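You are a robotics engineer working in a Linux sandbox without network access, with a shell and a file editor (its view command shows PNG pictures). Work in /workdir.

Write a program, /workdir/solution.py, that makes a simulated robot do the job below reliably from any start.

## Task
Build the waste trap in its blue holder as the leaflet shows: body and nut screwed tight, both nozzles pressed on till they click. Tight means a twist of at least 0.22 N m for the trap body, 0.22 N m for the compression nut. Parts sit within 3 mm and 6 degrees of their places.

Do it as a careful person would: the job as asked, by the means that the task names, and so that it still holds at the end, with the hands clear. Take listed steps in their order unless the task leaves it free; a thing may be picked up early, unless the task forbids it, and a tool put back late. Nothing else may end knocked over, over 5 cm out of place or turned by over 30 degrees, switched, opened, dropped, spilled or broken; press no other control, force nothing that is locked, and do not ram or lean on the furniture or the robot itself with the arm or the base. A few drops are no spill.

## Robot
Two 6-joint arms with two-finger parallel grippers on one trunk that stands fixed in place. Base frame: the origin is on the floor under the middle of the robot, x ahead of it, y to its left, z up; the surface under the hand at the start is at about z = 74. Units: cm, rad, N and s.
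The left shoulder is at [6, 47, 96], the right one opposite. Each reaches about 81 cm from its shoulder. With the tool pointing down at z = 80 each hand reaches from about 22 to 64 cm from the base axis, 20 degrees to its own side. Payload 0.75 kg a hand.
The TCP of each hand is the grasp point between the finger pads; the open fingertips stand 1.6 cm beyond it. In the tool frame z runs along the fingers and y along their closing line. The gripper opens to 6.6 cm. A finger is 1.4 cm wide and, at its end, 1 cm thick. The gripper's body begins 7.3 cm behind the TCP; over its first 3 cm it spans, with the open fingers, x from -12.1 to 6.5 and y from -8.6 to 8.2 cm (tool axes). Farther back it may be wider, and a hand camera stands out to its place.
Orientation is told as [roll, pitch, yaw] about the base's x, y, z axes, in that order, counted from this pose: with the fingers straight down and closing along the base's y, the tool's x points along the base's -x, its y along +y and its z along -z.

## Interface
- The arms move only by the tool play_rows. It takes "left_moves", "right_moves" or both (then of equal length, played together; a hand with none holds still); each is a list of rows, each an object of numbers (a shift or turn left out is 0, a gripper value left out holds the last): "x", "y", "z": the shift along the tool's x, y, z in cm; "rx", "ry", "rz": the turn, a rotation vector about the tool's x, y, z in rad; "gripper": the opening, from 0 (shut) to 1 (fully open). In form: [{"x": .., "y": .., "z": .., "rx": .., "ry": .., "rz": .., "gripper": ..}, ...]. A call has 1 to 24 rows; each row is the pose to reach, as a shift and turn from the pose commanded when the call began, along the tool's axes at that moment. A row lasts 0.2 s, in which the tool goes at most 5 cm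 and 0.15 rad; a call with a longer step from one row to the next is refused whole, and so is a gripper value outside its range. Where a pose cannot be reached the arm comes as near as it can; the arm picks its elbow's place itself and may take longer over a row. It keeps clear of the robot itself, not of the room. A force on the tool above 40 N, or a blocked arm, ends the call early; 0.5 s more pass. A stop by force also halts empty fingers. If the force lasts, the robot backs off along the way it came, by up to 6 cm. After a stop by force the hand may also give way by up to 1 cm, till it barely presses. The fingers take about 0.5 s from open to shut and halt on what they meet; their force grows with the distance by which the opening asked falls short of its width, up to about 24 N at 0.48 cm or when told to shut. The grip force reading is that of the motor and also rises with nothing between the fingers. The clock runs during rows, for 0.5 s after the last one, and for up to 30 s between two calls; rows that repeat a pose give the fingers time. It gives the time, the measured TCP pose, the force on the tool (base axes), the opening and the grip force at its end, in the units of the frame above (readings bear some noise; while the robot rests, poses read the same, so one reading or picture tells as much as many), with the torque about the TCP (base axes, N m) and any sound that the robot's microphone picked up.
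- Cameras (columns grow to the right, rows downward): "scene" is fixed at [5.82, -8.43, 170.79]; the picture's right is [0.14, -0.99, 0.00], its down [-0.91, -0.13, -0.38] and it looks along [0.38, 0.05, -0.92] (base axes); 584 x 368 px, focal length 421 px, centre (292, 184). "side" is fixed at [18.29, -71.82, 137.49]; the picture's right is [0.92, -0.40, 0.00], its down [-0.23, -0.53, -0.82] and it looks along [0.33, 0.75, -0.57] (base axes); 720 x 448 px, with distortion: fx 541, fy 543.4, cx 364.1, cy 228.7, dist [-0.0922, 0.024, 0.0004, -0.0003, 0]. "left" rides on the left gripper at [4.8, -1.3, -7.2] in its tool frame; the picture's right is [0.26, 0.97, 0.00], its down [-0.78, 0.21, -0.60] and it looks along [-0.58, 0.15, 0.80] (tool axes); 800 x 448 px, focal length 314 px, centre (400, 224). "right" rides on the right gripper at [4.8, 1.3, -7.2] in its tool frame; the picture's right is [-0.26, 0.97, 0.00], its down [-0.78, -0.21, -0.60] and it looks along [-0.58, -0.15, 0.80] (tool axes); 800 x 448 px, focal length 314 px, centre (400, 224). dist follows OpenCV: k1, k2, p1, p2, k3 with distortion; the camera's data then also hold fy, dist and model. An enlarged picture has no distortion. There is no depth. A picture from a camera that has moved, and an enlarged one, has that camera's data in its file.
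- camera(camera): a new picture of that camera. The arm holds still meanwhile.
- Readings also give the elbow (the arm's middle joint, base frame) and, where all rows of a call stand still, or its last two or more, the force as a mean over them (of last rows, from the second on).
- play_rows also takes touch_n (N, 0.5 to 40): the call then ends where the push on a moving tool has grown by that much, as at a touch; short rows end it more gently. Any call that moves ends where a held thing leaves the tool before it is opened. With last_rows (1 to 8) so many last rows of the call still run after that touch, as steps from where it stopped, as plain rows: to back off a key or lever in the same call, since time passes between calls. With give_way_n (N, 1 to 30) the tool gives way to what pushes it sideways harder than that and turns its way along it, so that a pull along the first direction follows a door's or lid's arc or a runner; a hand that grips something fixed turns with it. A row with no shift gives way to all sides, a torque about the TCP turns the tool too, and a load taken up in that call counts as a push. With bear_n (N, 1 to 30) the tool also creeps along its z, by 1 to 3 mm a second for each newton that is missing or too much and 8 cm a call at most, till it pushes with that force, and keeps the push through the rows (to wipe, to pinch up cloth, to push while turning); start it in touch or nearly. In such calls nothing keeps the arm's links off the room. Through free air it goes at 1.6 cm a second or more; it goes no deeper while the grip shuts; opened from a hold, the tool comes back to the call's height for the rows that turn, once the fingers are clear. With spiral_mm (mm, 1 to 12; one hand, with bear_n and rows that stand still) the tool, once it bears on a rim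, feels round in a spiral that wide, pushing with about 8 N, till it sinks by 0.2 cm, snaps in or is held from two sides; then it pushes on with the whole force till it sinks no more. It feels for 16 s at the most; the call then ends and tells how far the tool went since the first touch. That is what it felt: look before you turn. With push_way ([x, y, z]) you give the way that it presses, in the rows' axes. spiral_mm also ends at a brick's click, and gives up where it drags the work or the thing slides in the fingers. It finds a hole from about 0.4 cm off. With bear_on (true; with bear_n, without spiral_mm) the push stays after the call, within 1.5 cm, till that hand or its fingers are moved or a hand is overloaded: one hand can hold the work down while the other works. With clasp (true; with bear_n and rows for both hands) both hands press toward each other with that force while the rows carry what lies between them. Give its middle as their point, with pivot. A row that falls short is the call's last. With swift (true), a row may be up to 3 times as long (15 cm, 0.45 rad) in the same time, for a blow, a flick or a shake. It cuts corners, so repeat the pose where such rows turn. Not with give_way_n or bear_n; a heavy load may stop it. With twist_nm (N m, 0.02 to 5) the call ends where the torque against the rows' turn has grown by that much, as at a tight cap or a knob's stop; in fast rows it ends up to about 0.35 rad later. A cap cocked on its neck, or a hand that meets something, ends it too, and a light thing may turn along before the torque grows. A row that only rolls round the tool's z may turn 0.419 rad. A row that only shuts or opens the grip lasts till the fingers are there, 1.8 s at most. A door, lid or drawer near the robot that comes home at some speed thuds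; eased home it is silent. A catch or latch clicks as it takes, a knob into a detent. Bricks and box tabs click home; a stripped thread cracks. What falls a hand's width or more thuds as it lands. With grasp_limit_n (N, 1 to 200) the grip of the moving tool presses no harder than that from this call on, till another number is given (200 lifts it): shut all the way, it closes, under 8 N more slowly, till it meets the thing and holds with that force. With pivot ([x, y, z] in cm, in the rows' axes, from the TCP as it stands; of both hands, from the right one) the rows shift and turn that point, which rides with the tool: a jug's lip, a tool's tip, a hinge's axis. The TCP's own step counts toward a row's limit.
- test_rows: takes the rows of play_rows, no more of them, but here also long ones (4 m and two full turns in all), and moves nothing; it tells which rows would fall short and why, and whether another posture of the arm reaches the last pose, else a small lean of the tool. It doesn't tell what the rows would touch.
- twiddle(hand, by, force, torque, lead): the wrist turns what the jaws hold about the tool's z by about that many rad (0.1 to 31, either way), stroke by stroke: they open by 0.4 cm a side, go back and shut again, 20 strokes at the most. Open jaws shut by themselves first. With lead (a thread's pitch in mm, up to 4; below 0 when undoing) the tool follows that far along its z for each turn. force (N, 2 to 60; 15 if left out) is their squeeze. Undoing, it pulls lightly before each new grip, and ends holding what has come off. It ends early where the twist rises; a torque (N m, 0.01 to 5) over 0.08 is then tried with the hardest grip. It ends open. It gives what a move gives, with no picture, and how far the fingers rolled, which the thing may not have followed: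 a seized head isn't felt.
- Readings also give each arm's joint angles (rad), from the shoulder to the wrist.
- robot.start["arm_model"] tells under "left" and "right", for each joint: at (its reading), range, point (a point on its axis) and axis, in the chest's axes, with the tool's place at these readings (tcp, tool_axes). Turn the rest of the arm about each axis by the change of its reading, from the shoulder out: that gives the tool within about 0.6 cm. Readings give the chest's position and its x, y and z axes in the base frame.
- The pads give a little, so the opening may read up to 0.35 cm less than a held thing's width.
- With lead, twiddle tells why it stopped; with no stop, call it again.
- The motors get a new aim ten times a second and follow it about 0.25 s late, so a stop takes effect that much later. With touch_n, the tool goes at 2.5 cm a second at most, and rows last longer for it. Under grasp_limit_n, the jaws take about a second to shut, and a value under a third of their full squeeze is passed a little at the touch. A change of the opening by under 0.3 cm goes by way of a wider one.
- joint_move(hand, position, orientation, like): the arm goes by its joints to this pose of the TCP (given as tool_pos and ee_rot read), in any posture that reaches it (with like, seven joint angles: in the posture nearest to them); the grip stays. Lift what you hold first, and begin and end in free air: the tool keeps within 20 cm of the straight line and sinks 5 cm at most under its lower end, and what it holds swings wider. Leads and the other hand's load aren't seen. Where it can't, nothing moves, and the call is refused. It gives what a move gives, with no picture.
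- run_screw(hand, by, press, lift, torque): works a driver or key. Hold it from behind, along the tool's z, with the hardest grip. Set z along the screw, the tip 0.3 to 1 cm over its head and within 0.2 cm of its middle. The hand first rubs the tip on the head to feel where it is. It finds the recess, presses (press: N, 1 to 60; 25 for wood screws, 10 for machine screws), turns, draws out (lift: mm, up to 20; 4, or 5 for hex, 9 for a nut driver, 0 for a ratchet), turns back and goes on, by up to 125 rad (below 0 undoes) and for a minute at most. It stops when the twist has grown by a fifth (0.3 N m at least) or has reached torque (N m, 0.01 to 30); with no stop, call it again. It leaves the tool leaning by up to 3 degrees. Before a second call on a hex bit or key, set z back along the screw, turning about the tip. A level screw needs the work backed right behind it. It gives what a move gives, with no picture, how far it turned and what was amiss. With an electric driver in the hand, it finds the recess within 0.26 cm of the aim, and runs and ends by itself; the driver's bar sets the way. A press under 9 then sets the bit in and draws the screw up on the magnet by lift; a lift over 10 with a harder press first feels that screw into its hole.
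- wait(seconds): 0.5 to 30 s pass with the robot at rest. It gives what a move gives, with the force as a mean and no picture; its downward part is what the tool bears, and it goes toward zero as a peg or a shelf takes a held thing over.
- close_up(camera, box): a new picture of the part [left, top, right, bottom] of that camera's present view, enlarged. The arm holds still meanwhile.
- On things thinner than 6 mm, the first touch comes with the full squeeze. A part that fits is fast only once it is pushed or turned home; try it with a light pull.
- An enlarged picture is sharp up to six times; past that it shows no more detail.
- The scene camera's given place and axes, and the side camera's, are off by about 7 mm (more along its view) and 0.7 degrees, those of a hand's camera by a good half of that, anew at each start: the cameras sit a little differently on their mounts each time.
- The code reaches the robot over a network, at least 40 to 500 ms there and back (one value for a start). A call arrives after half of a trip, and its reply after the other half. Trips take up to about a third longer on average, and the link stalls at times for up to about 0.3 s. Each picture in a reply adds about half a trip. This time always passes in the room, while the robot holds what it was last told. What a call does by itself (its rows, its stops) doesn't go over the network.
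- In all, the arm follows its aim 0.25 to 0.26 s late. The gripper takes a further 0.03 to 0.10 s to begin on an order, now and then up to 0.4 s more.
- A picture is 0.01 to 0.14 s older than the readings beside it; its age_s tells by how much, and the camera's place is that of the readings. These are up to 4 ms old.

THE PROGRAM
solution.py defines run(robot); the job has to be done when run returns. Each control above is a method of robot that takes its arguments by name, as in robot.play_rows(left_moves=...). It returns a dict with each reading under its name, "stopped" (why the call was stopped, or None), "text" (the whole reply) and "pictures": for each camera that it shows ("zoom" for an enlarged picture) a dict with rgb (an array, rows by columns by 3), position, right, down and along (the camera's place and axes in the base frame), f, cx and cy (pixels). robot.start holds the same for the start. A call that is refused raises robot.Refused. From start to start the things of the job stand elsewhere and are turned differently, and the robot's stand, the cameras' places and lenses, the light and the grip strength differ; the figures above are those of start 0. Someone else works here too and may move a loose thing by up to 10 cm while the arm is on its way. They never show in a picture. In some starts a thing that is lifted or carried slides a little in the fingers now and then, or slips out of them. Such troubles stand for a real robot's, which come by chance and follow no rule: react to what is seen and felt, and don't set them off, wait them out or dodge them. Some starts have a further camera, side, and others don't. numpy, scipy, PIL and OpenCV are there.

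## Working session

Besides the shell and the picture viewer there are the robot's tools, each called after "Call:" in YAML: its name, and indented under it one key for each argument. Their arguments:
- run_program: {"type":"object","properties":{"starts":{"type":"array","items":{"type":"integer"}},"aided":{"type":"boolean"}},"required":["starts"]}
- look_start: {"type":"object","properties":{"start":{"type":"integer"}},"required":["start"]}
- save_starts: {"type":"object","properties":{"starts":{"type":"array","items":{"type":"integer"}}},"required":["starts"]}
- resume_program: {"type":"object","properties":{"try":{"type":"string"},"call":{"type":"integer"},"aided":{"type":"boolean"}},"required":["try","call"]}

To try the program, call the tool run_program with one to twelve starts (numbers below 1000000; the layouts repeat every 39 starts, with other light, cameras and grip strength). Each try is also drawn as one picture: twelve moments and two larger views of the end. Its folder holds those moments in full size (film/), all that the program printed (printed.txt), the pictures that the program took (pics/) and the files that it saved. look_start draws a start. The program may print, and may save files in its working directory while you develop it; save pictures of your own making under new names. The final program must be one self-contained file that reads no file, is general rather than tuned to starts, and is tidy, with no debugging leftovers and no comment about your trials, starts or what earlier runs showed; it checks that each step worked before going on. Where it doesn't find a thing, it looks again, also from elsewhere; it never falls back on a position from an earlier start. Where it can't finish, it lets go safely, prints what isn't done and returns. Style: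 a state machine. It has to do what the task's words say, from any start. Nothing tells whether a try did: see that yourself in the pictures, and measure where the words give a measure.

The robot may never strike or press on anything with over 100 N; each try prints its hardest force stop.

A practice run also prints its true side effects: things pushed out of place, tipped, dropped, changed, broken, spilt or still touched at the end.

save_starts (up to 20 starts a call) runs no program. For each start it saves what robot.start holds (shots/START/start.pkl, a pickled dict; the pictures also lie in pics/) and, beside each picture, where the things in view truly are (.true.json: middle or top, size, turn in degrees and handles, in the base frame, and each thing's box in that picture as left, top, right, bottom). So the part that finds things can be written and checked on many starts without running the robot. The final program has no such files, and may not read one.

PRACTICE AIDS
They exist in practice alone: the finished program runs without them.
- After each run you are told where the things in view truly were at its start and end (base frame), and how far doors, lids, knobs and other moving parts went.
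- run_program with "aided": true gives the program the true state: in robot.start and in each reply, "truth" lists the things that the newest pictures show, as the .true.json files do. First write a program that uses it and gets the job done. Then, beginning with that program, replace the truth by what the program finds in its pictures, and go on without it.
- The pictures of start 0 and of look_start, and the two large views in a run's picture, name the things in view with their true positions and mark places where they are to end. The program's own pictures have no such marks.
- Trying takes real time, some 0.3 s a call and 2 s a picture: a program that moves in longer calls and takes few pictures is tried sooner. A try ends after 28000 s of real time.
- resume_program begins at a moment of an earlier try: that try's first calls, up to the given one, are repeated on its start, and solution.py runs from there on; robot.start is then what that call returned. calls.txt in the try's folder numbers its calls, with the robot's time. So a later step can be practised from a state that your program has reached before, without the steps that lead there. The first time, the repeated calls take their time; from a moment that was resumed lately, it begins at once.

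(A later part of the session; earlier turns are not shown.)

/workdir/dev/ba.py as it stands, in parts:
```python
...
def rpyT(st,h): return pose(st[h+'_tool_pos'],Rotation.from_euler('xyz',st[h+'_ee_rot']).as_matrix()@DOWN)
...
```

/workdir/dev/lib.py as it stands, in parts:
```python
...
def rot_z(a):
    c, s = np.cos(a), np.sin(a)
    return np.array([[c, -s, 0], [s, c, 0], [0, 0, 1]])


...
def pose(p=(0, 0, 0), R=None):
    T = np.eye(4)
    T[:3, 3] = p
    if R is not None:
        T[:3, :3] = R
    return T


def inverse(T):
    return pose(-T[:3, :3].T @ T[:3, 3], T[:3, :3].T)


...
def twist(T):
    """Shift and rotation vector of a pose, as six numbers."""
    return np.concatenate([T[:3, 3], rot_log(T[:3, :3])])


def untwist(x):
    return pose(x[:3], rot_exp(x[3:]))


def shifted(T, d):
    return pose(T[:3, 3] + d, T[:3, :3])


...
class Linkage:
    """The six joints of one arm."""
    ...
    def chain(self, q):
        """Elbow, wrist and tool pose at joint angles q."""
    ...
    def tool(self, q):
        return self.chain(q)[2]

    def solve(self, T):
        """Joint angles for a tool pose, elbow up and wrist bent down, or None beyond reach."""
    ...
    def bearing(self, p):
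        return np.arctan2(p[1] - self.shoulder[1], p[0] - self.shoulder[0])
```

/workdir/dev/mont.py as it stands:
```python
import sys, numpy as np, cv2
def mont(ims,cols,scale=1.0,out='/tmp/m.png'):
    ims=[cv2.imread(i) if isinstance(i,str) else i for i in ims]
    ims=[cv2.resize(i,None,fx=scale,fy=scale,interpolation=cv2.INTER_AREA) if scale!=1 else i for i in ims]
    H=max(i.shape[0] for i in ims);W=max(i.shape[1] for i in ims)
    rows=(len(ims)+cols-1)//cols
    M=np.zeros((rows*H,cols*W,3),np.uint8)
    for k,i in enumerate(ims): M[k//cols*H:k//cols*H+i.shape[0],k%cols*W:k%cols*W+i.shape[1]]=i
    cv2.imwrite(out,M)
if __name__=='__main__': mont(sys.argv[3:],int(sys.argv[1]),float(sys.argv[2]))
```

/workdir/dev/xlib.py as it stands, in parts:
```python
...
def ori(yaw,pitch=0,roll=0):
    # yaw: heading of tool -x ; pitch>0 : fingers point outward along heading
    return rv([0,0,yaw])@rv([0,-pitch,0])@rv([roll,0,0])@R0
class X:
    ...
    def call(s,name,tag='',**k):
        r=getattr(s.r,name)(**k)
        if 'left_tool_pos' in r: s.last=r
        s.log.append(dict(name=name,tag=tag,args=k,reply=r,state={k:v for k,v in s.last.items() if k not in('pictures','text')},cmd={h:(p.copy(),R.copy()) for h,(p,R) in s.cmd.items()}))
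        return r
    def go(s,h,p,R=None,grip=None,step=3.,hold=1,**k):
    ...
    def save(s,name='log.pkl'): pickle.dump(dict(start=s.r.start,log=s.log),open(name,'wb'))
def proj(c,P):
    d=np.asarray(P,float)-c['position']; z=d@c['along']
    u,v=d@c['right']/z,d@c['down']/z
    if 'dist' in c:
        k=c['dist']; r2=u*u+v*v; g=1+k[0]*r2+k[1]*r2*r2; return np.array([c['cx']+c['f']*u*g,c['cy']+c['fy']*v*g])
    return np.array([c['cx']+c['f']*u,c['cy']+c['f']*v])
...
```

Call:
run_program:
  starts: [8]

```text
start 8: the program ran to its end; ended at 190 s after 178 calls; force stops 0; side effects: none; picture: runs/007_start8/film.png
truly, at the start (base frame, cm): trap bottom middle [48.0, 10.8, 76.8], turned -110.0 degrees; crumb catcher middle [33.2, 23.4, 76.5], turned 121.0 degrees; large seal middle [59.1, 10.0, 75.8], turned -91.0 degrees; cone washer middle [49.5, 2.5, 74.4], turned -41.0 degrees; inlet pipe middle [58.5, -10.2, 80.5], turned -106.0 degrees; check valve middle [34.2, -15.3, 75.4], turned 84.0 degrees; check valve middle [33.7, -0.8, 75.4], turned -140.0 degrees; inlet washer middle [46.0, -16.5, 74.6], turned 78.0 degrees; trap body middle [43.9, 21.2, 77.9], turned -113.0 degrees; compression nut middle [35.1, 7.3, 75.1], turned -92.0 degrees; hose nozzle middle [31.7, -10.2, 76.2], turned -103.0 degrees; hose nozzle middle [45.0, -29.4, 76.2], turned 143.0 degrees; hub nut middle [40.0, 30.0, 74.9], turned -90.0 degrees; white jet middle [33.7, 29.4, 74.6], turned -90.0 degrees; bearing washer middle [48.0, 30.8, 75.7], turned -90.0 degrees; white jet middle [33.7, 34.1, 74.6], turned -90.0 degrees
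truly, at the end (base frame, cm): trap bottom middle [48.0, 10.8, 76.8], turned -110.0 degrees; crumb catcher middle [33.2, 23.4, 76.5], turned 121.0 degrees; large seal middle [59.1, 10.0, 75.8], turned -91.0 degrees; cone washer middle [49.5, 2.5, 74.4], turned -41.0 degrees; inlet pipe middle [58.5, -10.2, 80.5], turned -106.0 degrees; check valve middle [34.2, -15.3, 75.4], turned 84.0 degrees; check valve middle [33.7, -0.8, 75.4], turned -140.0 degrees; inlet washer middle [46.0, -16.5, 74.6], turned 78.0 degrees; trap body middle [43.9, 21.2, 77.9], turned -113.0 degrees; compression nut middle [35.1, 7.3, 75.1], turned -92.0 degrees; hose nozzle middle [31.7, -10.2, 76.2], turned -103.0 degrees; hose nozzle middle [45.0, -29.4, 76.2], turned 143.0 degrees; parts board middle [58.8, -5.0, 75.5], turned -91.0 degrees; hub nut middle [40.0, 30.0, 74.9], turned -90.0 degrees; white jet middle [33.7, 29.4, 74.6], turned -90.0 degrees; bearing washer middle [48.0, 30.8, 75.7], turned -90.0 degrees
```

```bash
cd /workdir/dev; cat > /tmp/c.py <<'E'
import sys,pickle
sys.path.insert(0,'/workdir/dev')
from ba import *
np.set_printoptions(linewidth=200,suppress=True)
L=pickle.load(open(f'/workdir/runs/007_start8/log.pkl','rb')); st=L['start']; h='right'
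K=Linkage(st['arm_model'][h],np.array(st['chest position']))
qs=[];cs=[];tags=[];E=[]
for e in L['log']:
    T=rpyT(e['reply'],h); C=pose(*e['cmd'][h])
    qs.append(K.solve(T)); cs.append(K.solve(C)); tags.append(e['tag']); E.append(np.r_[T[:3,3],C[:3,3]])
qs=np.array(qs);cs=np.array(cs);E=np.array(E)
try:
    import matplotlib; matplotlib.use('Agg'); import matplotlib.pyplot as plt; print('mpl')
except Exception as ex: print(ex)
W=1400;Hh=150
im=np.full((Hh*9,W,3),255,np.uint8)
def plot(k,a,b,sc):
    m=b[3]
    for arr,col in((b,(255,0,0)),(a,(0,0,255))):
        pts=np.column_stack([np.arange(len(arr))*W/len(arr),Hh*k+Hh/2-np.clip((arr-m)*sc,-Hh/2,Hh/2)]).astype(np.int32)
        cv2.polylines(im,[pts],False,col,1,cv2.LINE_AA)
    cv2.line(im,(0,Hh*k),(W,Hh*k),(0,0,0))
for j in range(6): plot(j,qs[:,j],cs[:,j],Hh/2/.05)
b=K.bearing([42,-8]); M=rot_z(b)
for j in range(3): plot(6+j,E[:,:3]@M[:,j],E[:,3:]@M[:,j],Hh/2/1.5)
cv2.imwrite('/tmp/m.png',im)
for i in range(len(tags)):
    if tags[i].startswith(('down','rest')): print(tags[i],((qs[i]-cs[i])*1000).round(),((E[i,:3]-E[i,3:])@M).round(2),L['log'][i]['reply']['right_force'])
E
python /tmp/c.py
```

```text
No module named 'matplotlib'
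rest [-1. -2. -3.  1.  4. -1.] [-0.03 -0.01  0.17] [1.6, 2.4, 2.5]
rest [-1. -2. -1.  1.  3. -1.] [-0.04 -0.02  0.14] [1.2, 0.7, 2.0]
rest [-1. -2.  0.  1.  2. -1.] [-0.04 -0.03  0.12] [0.5, 1.1, 0.9]
down0.1 1 [  1.   3. -13.  -0.   7.   1.] [0.15 0.06 0.21] [3.6, 7.2, 3.6]
down0.1 2 [ 1. -2. -9. -0.  7.  1.] [0.07 0.05 0.35] [-1.8, -1.7, 2.5]
down0.1 3 [  1.  -4. -13.   0.   8.  -0.] [0.18 0.04 0.61] [3.1, 2.5, 4.4]
down0.1 2 [ 1.  4.  3.  0. -2.  1.] [-0.05  0.04 -0.29] [-6.9, -8.1, -3.6]
down0.1 1 [ 1. 11. -0. -0. -1. -0.] [-0.01  0.03 -0.57] [-7.5, -8.5, -5.1]
down0.1 0 [ 0. 15. -2.  2.  5. -2.] [-0.08  0.06 -0.72] [-5.8, -5.7, -5.5]
down0.3 1 [  0.  11. -18.   2.  10.   0.] [ 0.18  0.06 -0.06] [7.8, 9.0, 3.8]
down0.3 2 [  0.   5. -20.   2.  12.   0.] [0.21 0.05 0.33] [2.0, 3.5, 3.5]
down0.3 3 [  0.  -4. -13.   2.   6.  -0.] [0.22 0.04 0.59] [3.0, 3.3, 5.1]
down0.3 2 [ 0.  6.  2.  2.  3. -1.] [-0.12  0.05 -0.35] [-7.4, -7.2, -3.5]
down0.3 1 [-0. 12.  2.  2.  0. -0.] [-0.08  0.03 -0.68] [-7.2, -6.5, -4.7]
down0.3 0 [ 0. 15.  2.  2. -0. -1.] [-0.07  0.05 -0.86] [-5.6, -6.7, -5.2]
down1.0 1 [  0.  12. -14.   2.   9.  -1.] [ 0.1   0.05 -0.23] [9.6, 9.8, 2.1]
down1.0 2 [  0.   6. -17.   2.  11.   0.] [0.17 0.06 0.17] [6.2, 6.6, 3.9]
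down1.0 3 [ -0.  -3. -17.   2.  10.  -1.] [0.24 0.03 0.67] [3.4, 3.3, 5.5]
down1.0 2 [ 0.  6.  3.  2.  1. -1.] [-0.11  0.05 -0.41] [-8.0, -9.2, -3.6]
down1.0 1 [ 0. 14.  2.  2.  3.  0.] [-0.15  0.05 -0.79] [-4.6, -5.3, -5.6]
down1.0 0 [-0. 15. 16.  2. -7. -1.] [-0.24  0.04 -1.25] [-2.2, -2.0, -6.6]
```

View /tmp/m.png

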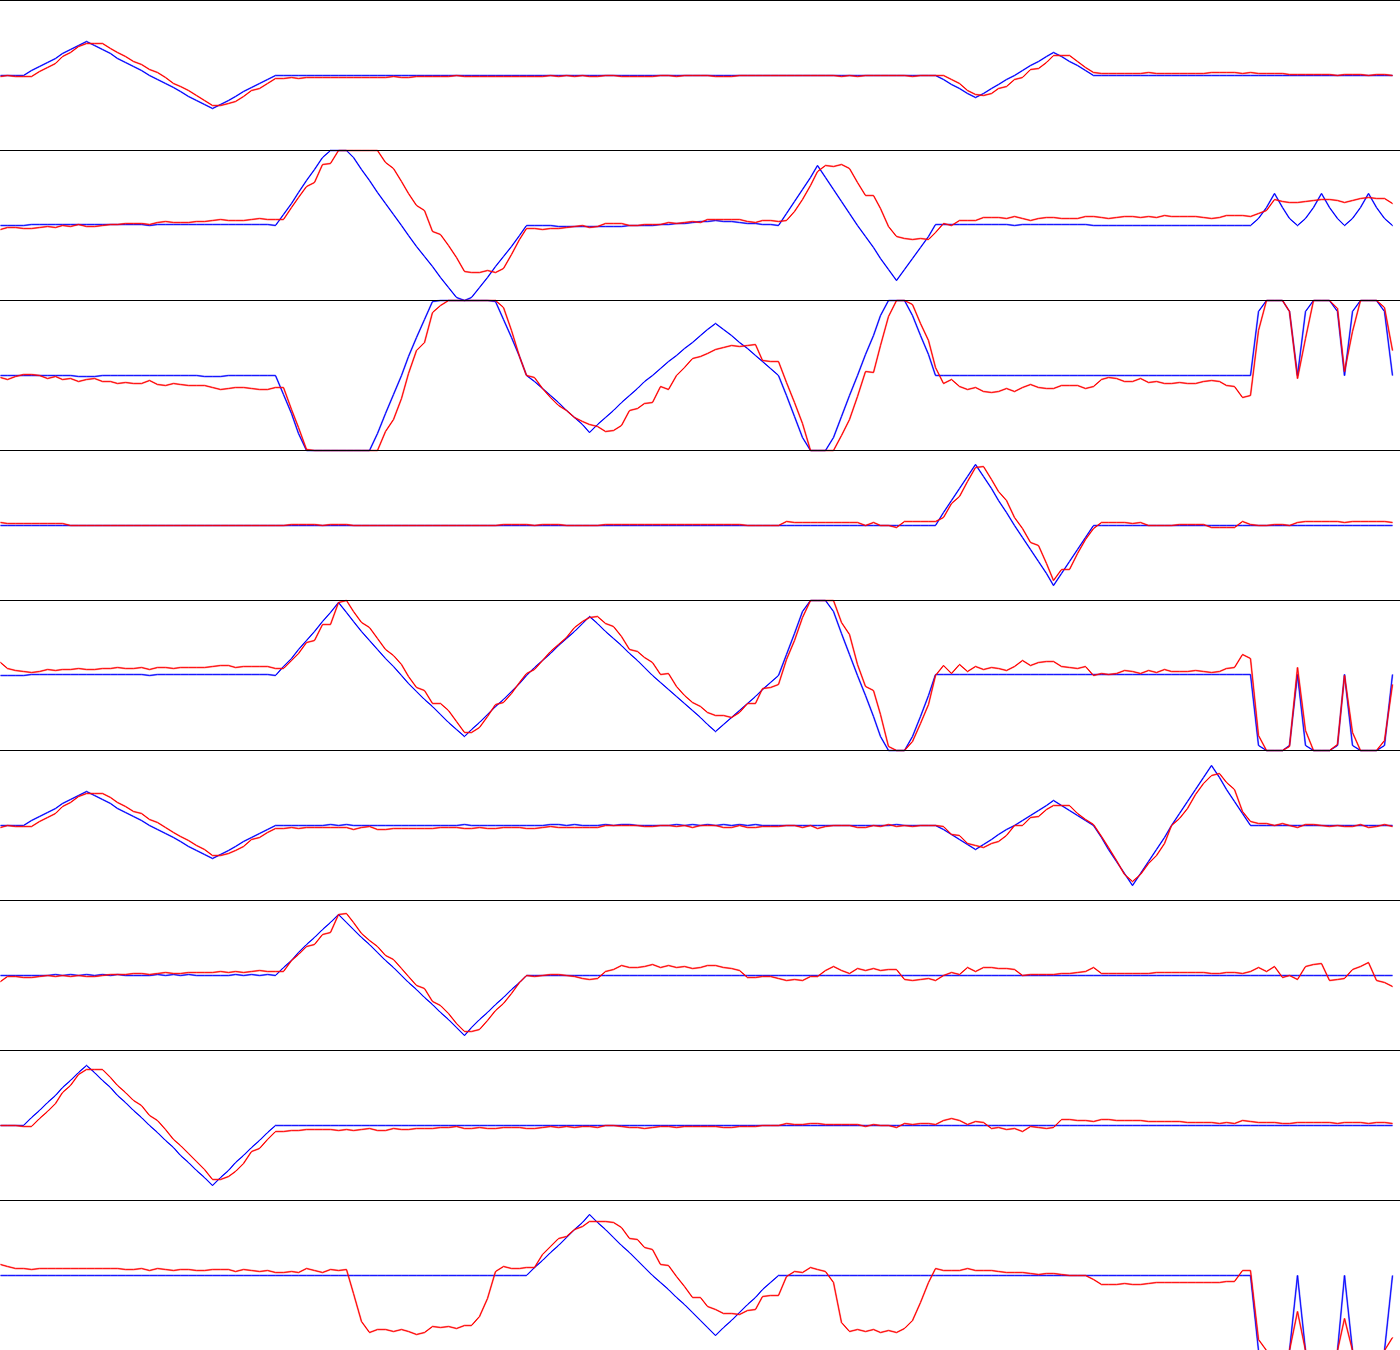

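```bash
cd /workdir/dev; ls /tmp/*.pkl /tmp/*.py; cat /tmp/e.py; cat > /tmp/d.py <<'E'
import sys,pickle
sys.path.insert(0,'/workdir/dev')
from ba import *
np.set_printoptions(linewidth=200,suppress=True)
G,shots,room,eye=pickle.load(open('/tmp/G.pkl','rb'))
st=pickle.load(open(f'/workdir/shots/8/start.pkl','rb'))
for h,s,l in shots:
    K=Linkage(st['arm_model'][h],np.array(st['chest position']))
    T=rpyT(s,h); q=K.solve(T); Tt=l.T if l.T[2,3]>50 else T@l.T
    E=twist(inverse(T)@Tt)
    print(h,q.round(2),'tool',E[:3].round(2),np.degrees(E[3:]).round(1),'base',(Tt[:3,3]-T[:3,3]).round(2),np.degrees(rot_z(-K.bearing(T[:3,3]))@T[:3,:3]@E[3:]).round(1))
E
python /tmp/d.py
```

```text
/tmp/G.pkl
/tmp/a.py
/tmp/b.py
/tmp/c.py
/tmp/d.py
/tmp/e.py
/tmp/f.py
/tmp/g.py
import sys,pickle,time; sys.path.insert(0,'/workdir/dev')
from ba import *; from mont import mont; from viz import draw
L=pickle.load(open('runs/005_start8/log.pkl','rb')); L4=pickle.load(open('runs/004_start8/log.pkl','rb'))
room=truth_room(all_truth(L)+[t for t in all_truth(L4) if t['name']=='parts board' and not any(u['name']=='parts board' for u in all_truth(L))])
room.append(mk('holder',Link(pose((42,-3.6,74)),[1,1,.002,1e-4,1e-4,.05])))
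eye={h:eye_cal(L['start'],h) for h in('left','right')}
G=[];shots=[]
for cam in('scene','side'):
    pics=[e['reply']['pictures']['zoom'] for e in L4['log'] if e['tag'].startswith(cam+':')]
    l=Link(camera_pose(pics[0]),[.7]*3+[.012]*3)
    vs=[View(p,Frame(l)) for p in pics]
    if cam=='scene':
        v=View([e['reply']['pictures']['zoom'] for e in L['log'] if e['tag']=='scene:all'][0],Frame(l)); align(v,room[:-1],room,l); fit([v],room[:-1],room,links=[l])
        align(v,room[-1:],room,room[-1].links[0]); fit([v],room[-1:],room,links=room[-1].links); print(twist(room[-1].T))
    else: align(vs[12],room,room,l); fit(vs,room,room,links=[l])
    G.append((vs,room,room))
for i,e in enumerate(L['log']):
    if e['tag']=='wide':
        h=e['args']['camera']; l=Link(rpyT(e['state'],h),[.6]*3+[.05]*3); cam=Frame(l,eye[h])
        v=View(e['reply']['pictures'][h],cam); r=room+fingers([l],6.62)
        t=time.time(); align(v,room,r,l); t1=time.time(); fit([v],room,r,links=[l])
        d=twist(inverse(l.mean)@l.T); print(i,h,d[:3].round(2),np.degrees(d[3:]).round(2),round(t1-t,2),round(time.time()-t1,2))
        G.append(([v],room,r)); shots.append((h,e['state'],l))
    if e['tag'].startswith('z:'): G[-1][0].append(View(e['reply']['pictures']['zoom'],cam))
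for vs,_,_ in G:
    for v in vs: v.maps={}; v.shade=None
pickle.dump((G,shots,room,eye),open('/tmp/G.pkl','wb'))
mont([draw(G[k][0][0],G[k][2]) for k in (2,4,6,11,13,16)],2)
right [ 0.72 -0.06  2.16  0.12  0.68 -0.26] tool [ 0.17 -0.19  0.11] [0.7 1.9 0.8] base [ 0.08 -0.21 -0.17] [-0.6  1.8 -1. ]
right [ 0.59  0.08  1.96  0.02  0.8  -0.02] tool [-0.02 -0.27  0.05] [1.7 1.5 1.1] base [ 0.19 -0.2  -0.04] [-1.3  1.5 -1.5]
right [ 0.67  0.54  1.12  0.01  1.38 -0.02] tool [ 0.02 -0.29 -0.  ] [2.1 1.5 1.9] base [ 0.17 -0.24  0.  ] [-1.9  1.5 -2.1]
right [0.92 0.55 1.33 0.   1.28 0.02] tool [ 0.09 -0.39 -0.06] [2.1 1.4 1.7] base [ 0.25 -0.31  0.06] [-2.1  1.5 -1.7]
right [ 0.83  0.52  1.41  0.16  1.11 -0.94] tool [ 0.37 -0.11  0.05] [-0.2  2.2  1.4] base [ 0.15 -0.34 -0.12] [-1.3  1.8 -1.3]
right [0.83 0.55 1.23 0.   1.36 1.42] tool [-0.42 -0.04 -0.09] [ 1.9 -1.8  1.9] base [ 0.32 -0.26  0.09] [-2.1  1.6 -1.9]
right [0.71 0.49 1.38 0.   1.3  2.3 ] tool [-0.24  0.28 -0.02] [-0.1 -2.7  1.8] base [ 0.28 -0.24  0.02] [-2.1  1.7 -1.8]
right [ 1.03 -0.1   2.47 -0.64  0.3   0.91] tool [-0.19 -0.3   0.13] [1.3 0.4 0.4] base [ 0.37 -0.08 -0.01] [-0.8  0.6 -1.1]
left [ 0.84 -0.22  2.34 -0.07  0.67  0.19] tool [-0.01  0.23 -0.07] [0.1 1.1 1.1] base [0.14 0.19 0.07] [ 0.2  1.2 -1. ]
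left [ 0.72  0.1   1.93 -0.05  0.82  0.15] tool [ 0.    0.18 -0.09] [0.2 1.1 1.1] base [0.08 0.17 0.08] [ 0.   1.1 -1.1]
left [ 0.7   0.52  1.19 -0.01  1.33  0.1 ] tool [ 0.06  0.18 -0.1 ] [0.4 1.2 1.3] base [0.04 0.18 0.1 ] [-0.4  1.2 -1.4]
left [ 0.96  0.51  1.39 -0.01  1.25  0.06] tool [ 0.16  0.23 -0.11] [0.6 1.2 1.4] base [0.09 0.27 0.11] [-0.7  1.1 -1.3]
left [ 0.82  0.41  1.54  0.17  1.09 -0.95] tool [ 0.18 -0.01 -0.09] [1.2 0.3 1.2] base [0.02 0.19 0.05] [-0.5  0.9 -1.4]
left [ 0.84  0.37  1.55 -0.    1.23  1.43] tool [-0.27  0.12 -0.16] [-1.   0.9  1.3] base [0.16 0.25 0.16] [-0.7  1.1 -1.2]
left [ 0.71  0.37  1.54 -0.    1.24  2.3 ] tool [-0.22 -0.07 -0.12] [-1.1 -0.4  1.4] base [0.06 0.22 0.12] [-0.5  1.1 -1.4]
left [ 1.06 -0.19  2.56 -0.67  0.32  0.96] tool [-0.14  0.5  -0.  ] [-0.9  0.8  1. ] base [0.41 0.31 0.08] [ 1.1  1.1 -0.4]
```

```bash
cd /workdir/dev; cat > /tmp/d2.py <<'E'
import sys,pickle
sys.path.insert(0,'/workdir/dev')
from ba import *
from scipy.optimize import least_squares
np.set_printoptions(linewidth=200,suppress=True)
G,shots,room,eye=pickle.load(open('/tmp/G.pkl','rb'))
st=pickle.load(open(f'/workdir/shots/8/start.pkl','rb'))
for hand in('right','left'):
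  K=Linkage(st['arm_model'][hand],np.array(st['chest position']))
  D=[(K.solve(rpyT(s,h)),l.T) for h,s,l in shots if h==hand]
  def res(x,mode):
    r=[]
    for q,T in D:
        el,wr,To=K.chain(q); dq=x[:6].copy()
        if 'g' in mode:
            rad=lambda p:np.hypot(*(p-K.shoulder)[:2]); cm=(wr+To[:3,3])/2
            dq[1]+=x[6]*rad(cm)/50; dq[2]+=x[7]*(rad(cm)-rad(el))/30; dq[4]+=x[8]*(rad(cm)-rad(wr))/10
        M=K.tool(q+dq)
        if 'e' in mode: M=M@untwist(x[9:15]*[30,30,30,1,1,1])
        if 'b' in mode: M=shifted(M,x[15:18]*30)
        e=twist(inverse(M)@T); r+=[*e[:3],*(np.degrees(e[3:])*.2)]
    return np.r_[r,x*.3]
  for mode in('','g','e','b','eb','geb'):
    o=least_squares(res,np.zeros(18),args=(mode,)); r=o.fun[:-18].reshape(-1,6)
    print(hand,mode,'rms cm',np.sqrt((r[:,:3]**2).mean(0)).round(2),'deg',(np.sqrt((r[:,3:]**2).mean(0))*5).round(2),'dq deg',np.degrees(o.x[:9]).round(1),(o.x[9:12]*30).round(2),np.degrees(o.x[12:15]).round(1),(o.x[15:]*30).round(2))
E
python /tmp/d2.py
```

```text
right  rms cm [0.11 0.08 0.06] deg [0.24 0.26 0.07] dq deg [ 0.3  0.7 -1.1 -2.   1.7  2.6  0.   0.   0. ] [0. 0. 0.] [0. 0. 0.] [0. 0. 0.]
right g rms cm [0.06 0.05 0.04] deg [0.32 0.21 0.07] dq deg [ 0.4  1.1  0.  -2.1  1.7  2.7 -0.4 -1.3  0.9] [0. 0. 0.] [0. 0. 0.] [0. 0. 0.]
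right e rms cm [0.09 0.06 0.08] deg [0.17 0.18 0.06] dq deg [ 0.3  1.  -1.2 -1.9  1.6  1.3 -0.  -0.  -0. ] [ 0.04  0.03 -0.2 ] [0.1 0.  1.3] [0. 0. 0.]
right b rms cm [0.04 0.04 0.03] deg [0.16 0.12 0.07] dq deg [ 0.6  0.1  0.1 -2.1  1.3  3.   0.  -0.   0. ] [-0.  0.  0.] [-0.  0. -0.] [0.5  0.18 0.2 ]
right eb rms cm [0.02 0.03 0.03] deg [0.1  0.09 0.06] dq deg [ 0.7  0.3 -0.3 -2.   1.6  1.5 -0.  -0.   0. ] [ 0.02  0.03 -0.21] [ 0.1 -0.1  1.5] [ 0.49  0.08 -0.07]
right geb rms cm [0.02 0.02 0.03] deg [0.1  0.07 0.06] dq deg [ 0.7  1.  -0.6 -2.   1.6  1.5 -0.4  0.1 -0.1] [ 0.02  0.03 -0.25] [ 0.1 -0.1  1.5] [0.43 0.02 0.01]
left  rms cm [0.06 0.05 0.04] deg [0.13 0.14 0.06] dq deg [-0.5  0.3 -0.8  0.6  1.5 -2.   0.   0.   0. ] [0. 0. 0.] [0. 0. 0.] [0. 0. 0.]
left g rms cm [0.04 0.05 0.03] deg [0.16 0.12 0.06] dq deg [-0.5  0.2  0.4  0.6  1.5 -2.   0.2 -1.3  0.1] [0. 0. 0.] [0. 0. 0.] [0. 0. 0.]
left e rms cm [0.04 0.05 0.03] deg [0.09 0.07 0.05] dq deg [-0.5  0.4 -0.7  0.6  1.4 -1.   0.  -0.  -0. ] [-0.04 -0.02 -0.11] [0.1 0.1 1. ] [0. 0. 0.]
left b rms cm [0.04 0.03 0.03] deg [0.06 0.08 0.04] dq deg [-0.2  0.3 -0.3  0.5  1.1 -1.7 -0.   0.  -0. ] [-0.  0.  0.] [-0.  0. -0.] [0.25 0.06 0.22]
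left eb rms cm [0.02 0.02 0.03] deg [0.04 0.08 0.04] dq deg [-0.2  0.3 -0.2  0.5  1.1 -0.8 -0.  -0.   0. ] [-0.03 -0.04  0.04] [0.  0.  0.8] [0.27 0.05 0.26]
left geb rms cm [0.02 0.01 0.03] deg [0.05 0.07 0.04] dq deg [-0.2 -0.   0.1  0.5  1.2 -0.9  0.2 -0.3 -0.2] [-0.02 -0.04  0.02] [0.  0.1 0.9] [0.29 0.01 0.18]
```

```bash
cd /workdir/dev; python - <<'E'
import cv2,pickle
from mont import mont
ims=[]
for s in (14,23,20,12,21,19):
    st=pickle.load(open(f'/workdir/shots/{s}/start.pkl','rb')); im=st['pictures']['side']['rgb'][:,:,::-1].copy()
    cv2.putText(im,str(s),(3,18),0,.7,(0,255,255),2); ims.append(im)
mont(ims,2,1.0)
E
```

```text
(no output)
```

View /tmp/m.png

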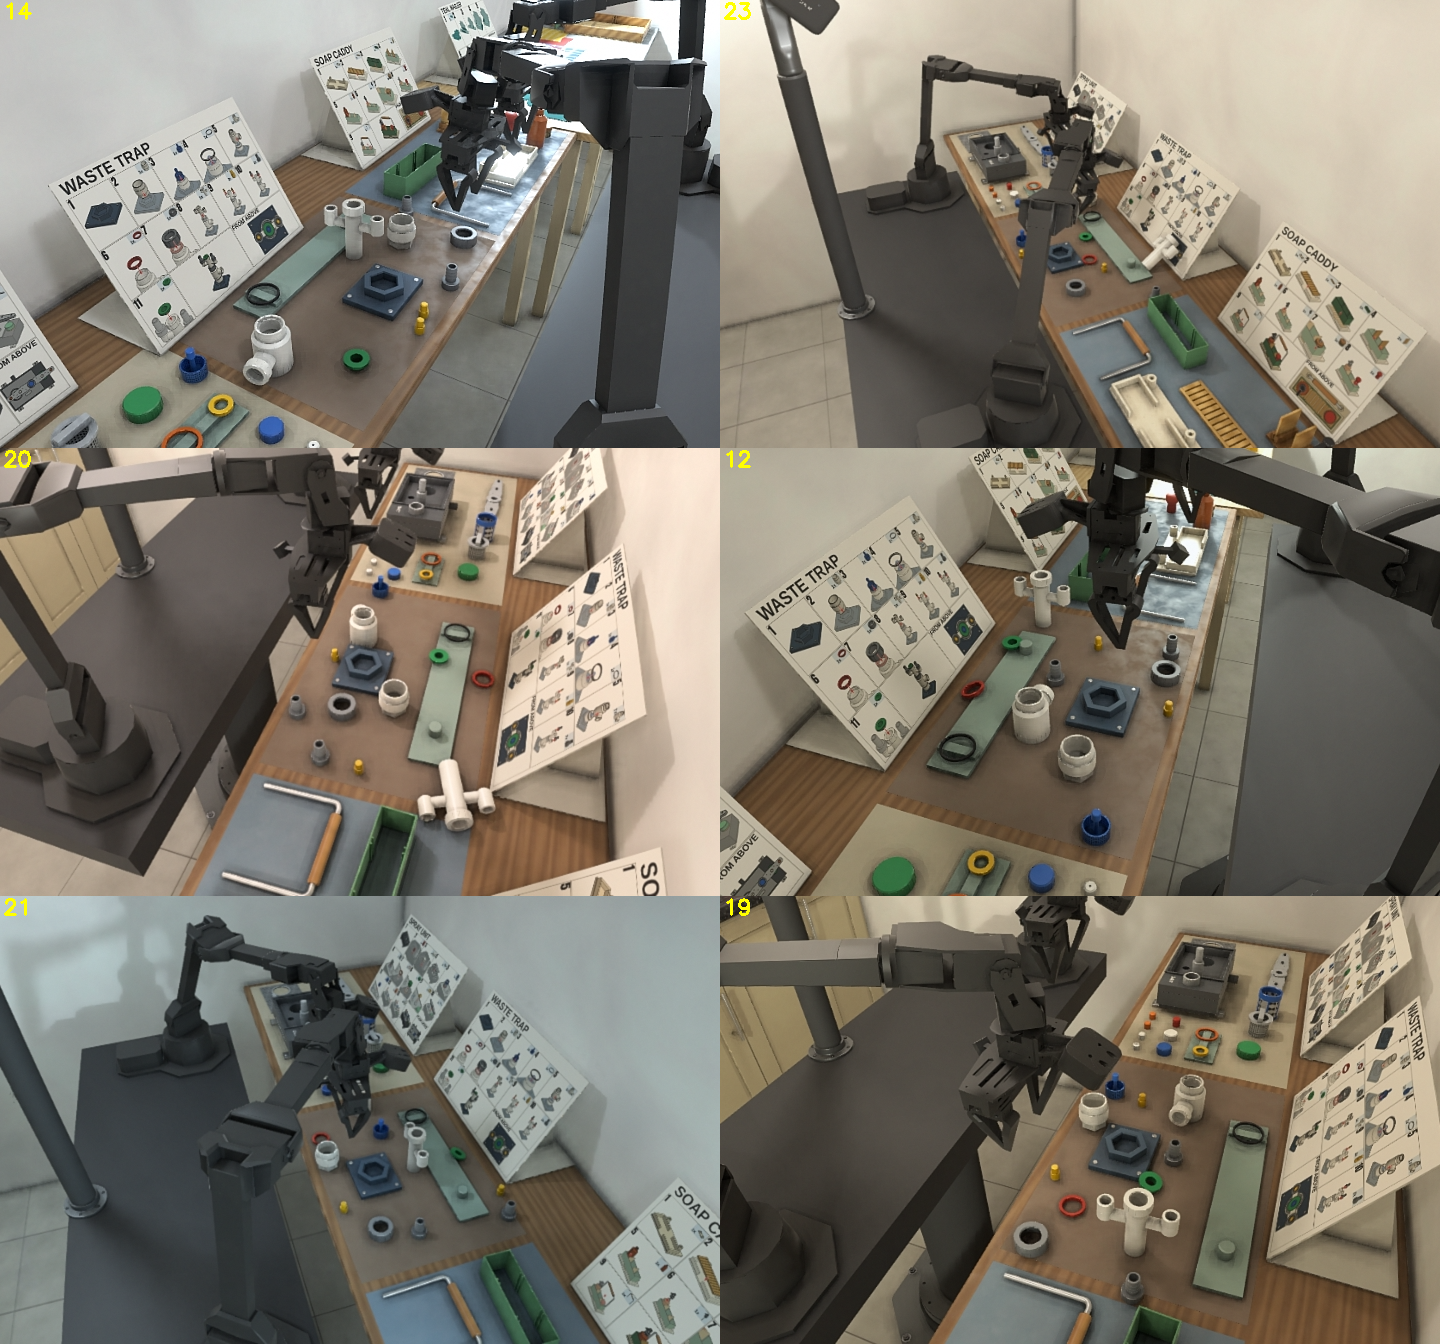

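```bash
cd /workdir/dev; cat > e5.py <<'E'
def run(robot):
    x=X(robot)
    K={h:Linkage(robot.start['arm_model'][h],np.array(robot.start['chest position'])) for h in('left','right')}
    for h,s in(('left',1),('right',-1)): x.go(h,[24,45*s,106],ori(0),step=4.5,hold=0)
    c=list(x.call('camera',tag='scene',camera='scene')['pictures'].values())[0]
    g=np.array([proj(c,(a,b,z)) for a in np.arange(24,70,4.) for b in np.arange(-38,47,4.) for z in(74,80)])
    w,hh=584/3,368/3; lo=np.clip(g.min(0),0,None); hi=np.minimum(g.max(0),[584,368])
    for u in np.arange(lo[0],hi[0],w-2):
        for v in np.arange(lo[1],hi[1],hh-2):
            u1,v1=min(u,584-w),min(v,368-hh)
            if ((g>[u,v])&(g<[u+w,v+hh])).all(1).sum()>3: x.call('close_up',tag='tile',camera='scene',box=[float(u1),float(v1),float(u1+w),float(v1+hh)])
    for h,s in(('left',1),('right',-1)):
        p=np.array([29,24*s,102.]); x.go(h,p,ori(K[h].bearing(p),.33),step=4.5,hold=0)
        x.call('camera',tag='lookout',camera=h)
        x.go(h,[24,45*s,106],ori(0),step=4.5,hold=0) if h=='left' else None
    x.save()
E
cat lib.py xlib.py e5.py > ../solution.py
```

```text
(no output)
```

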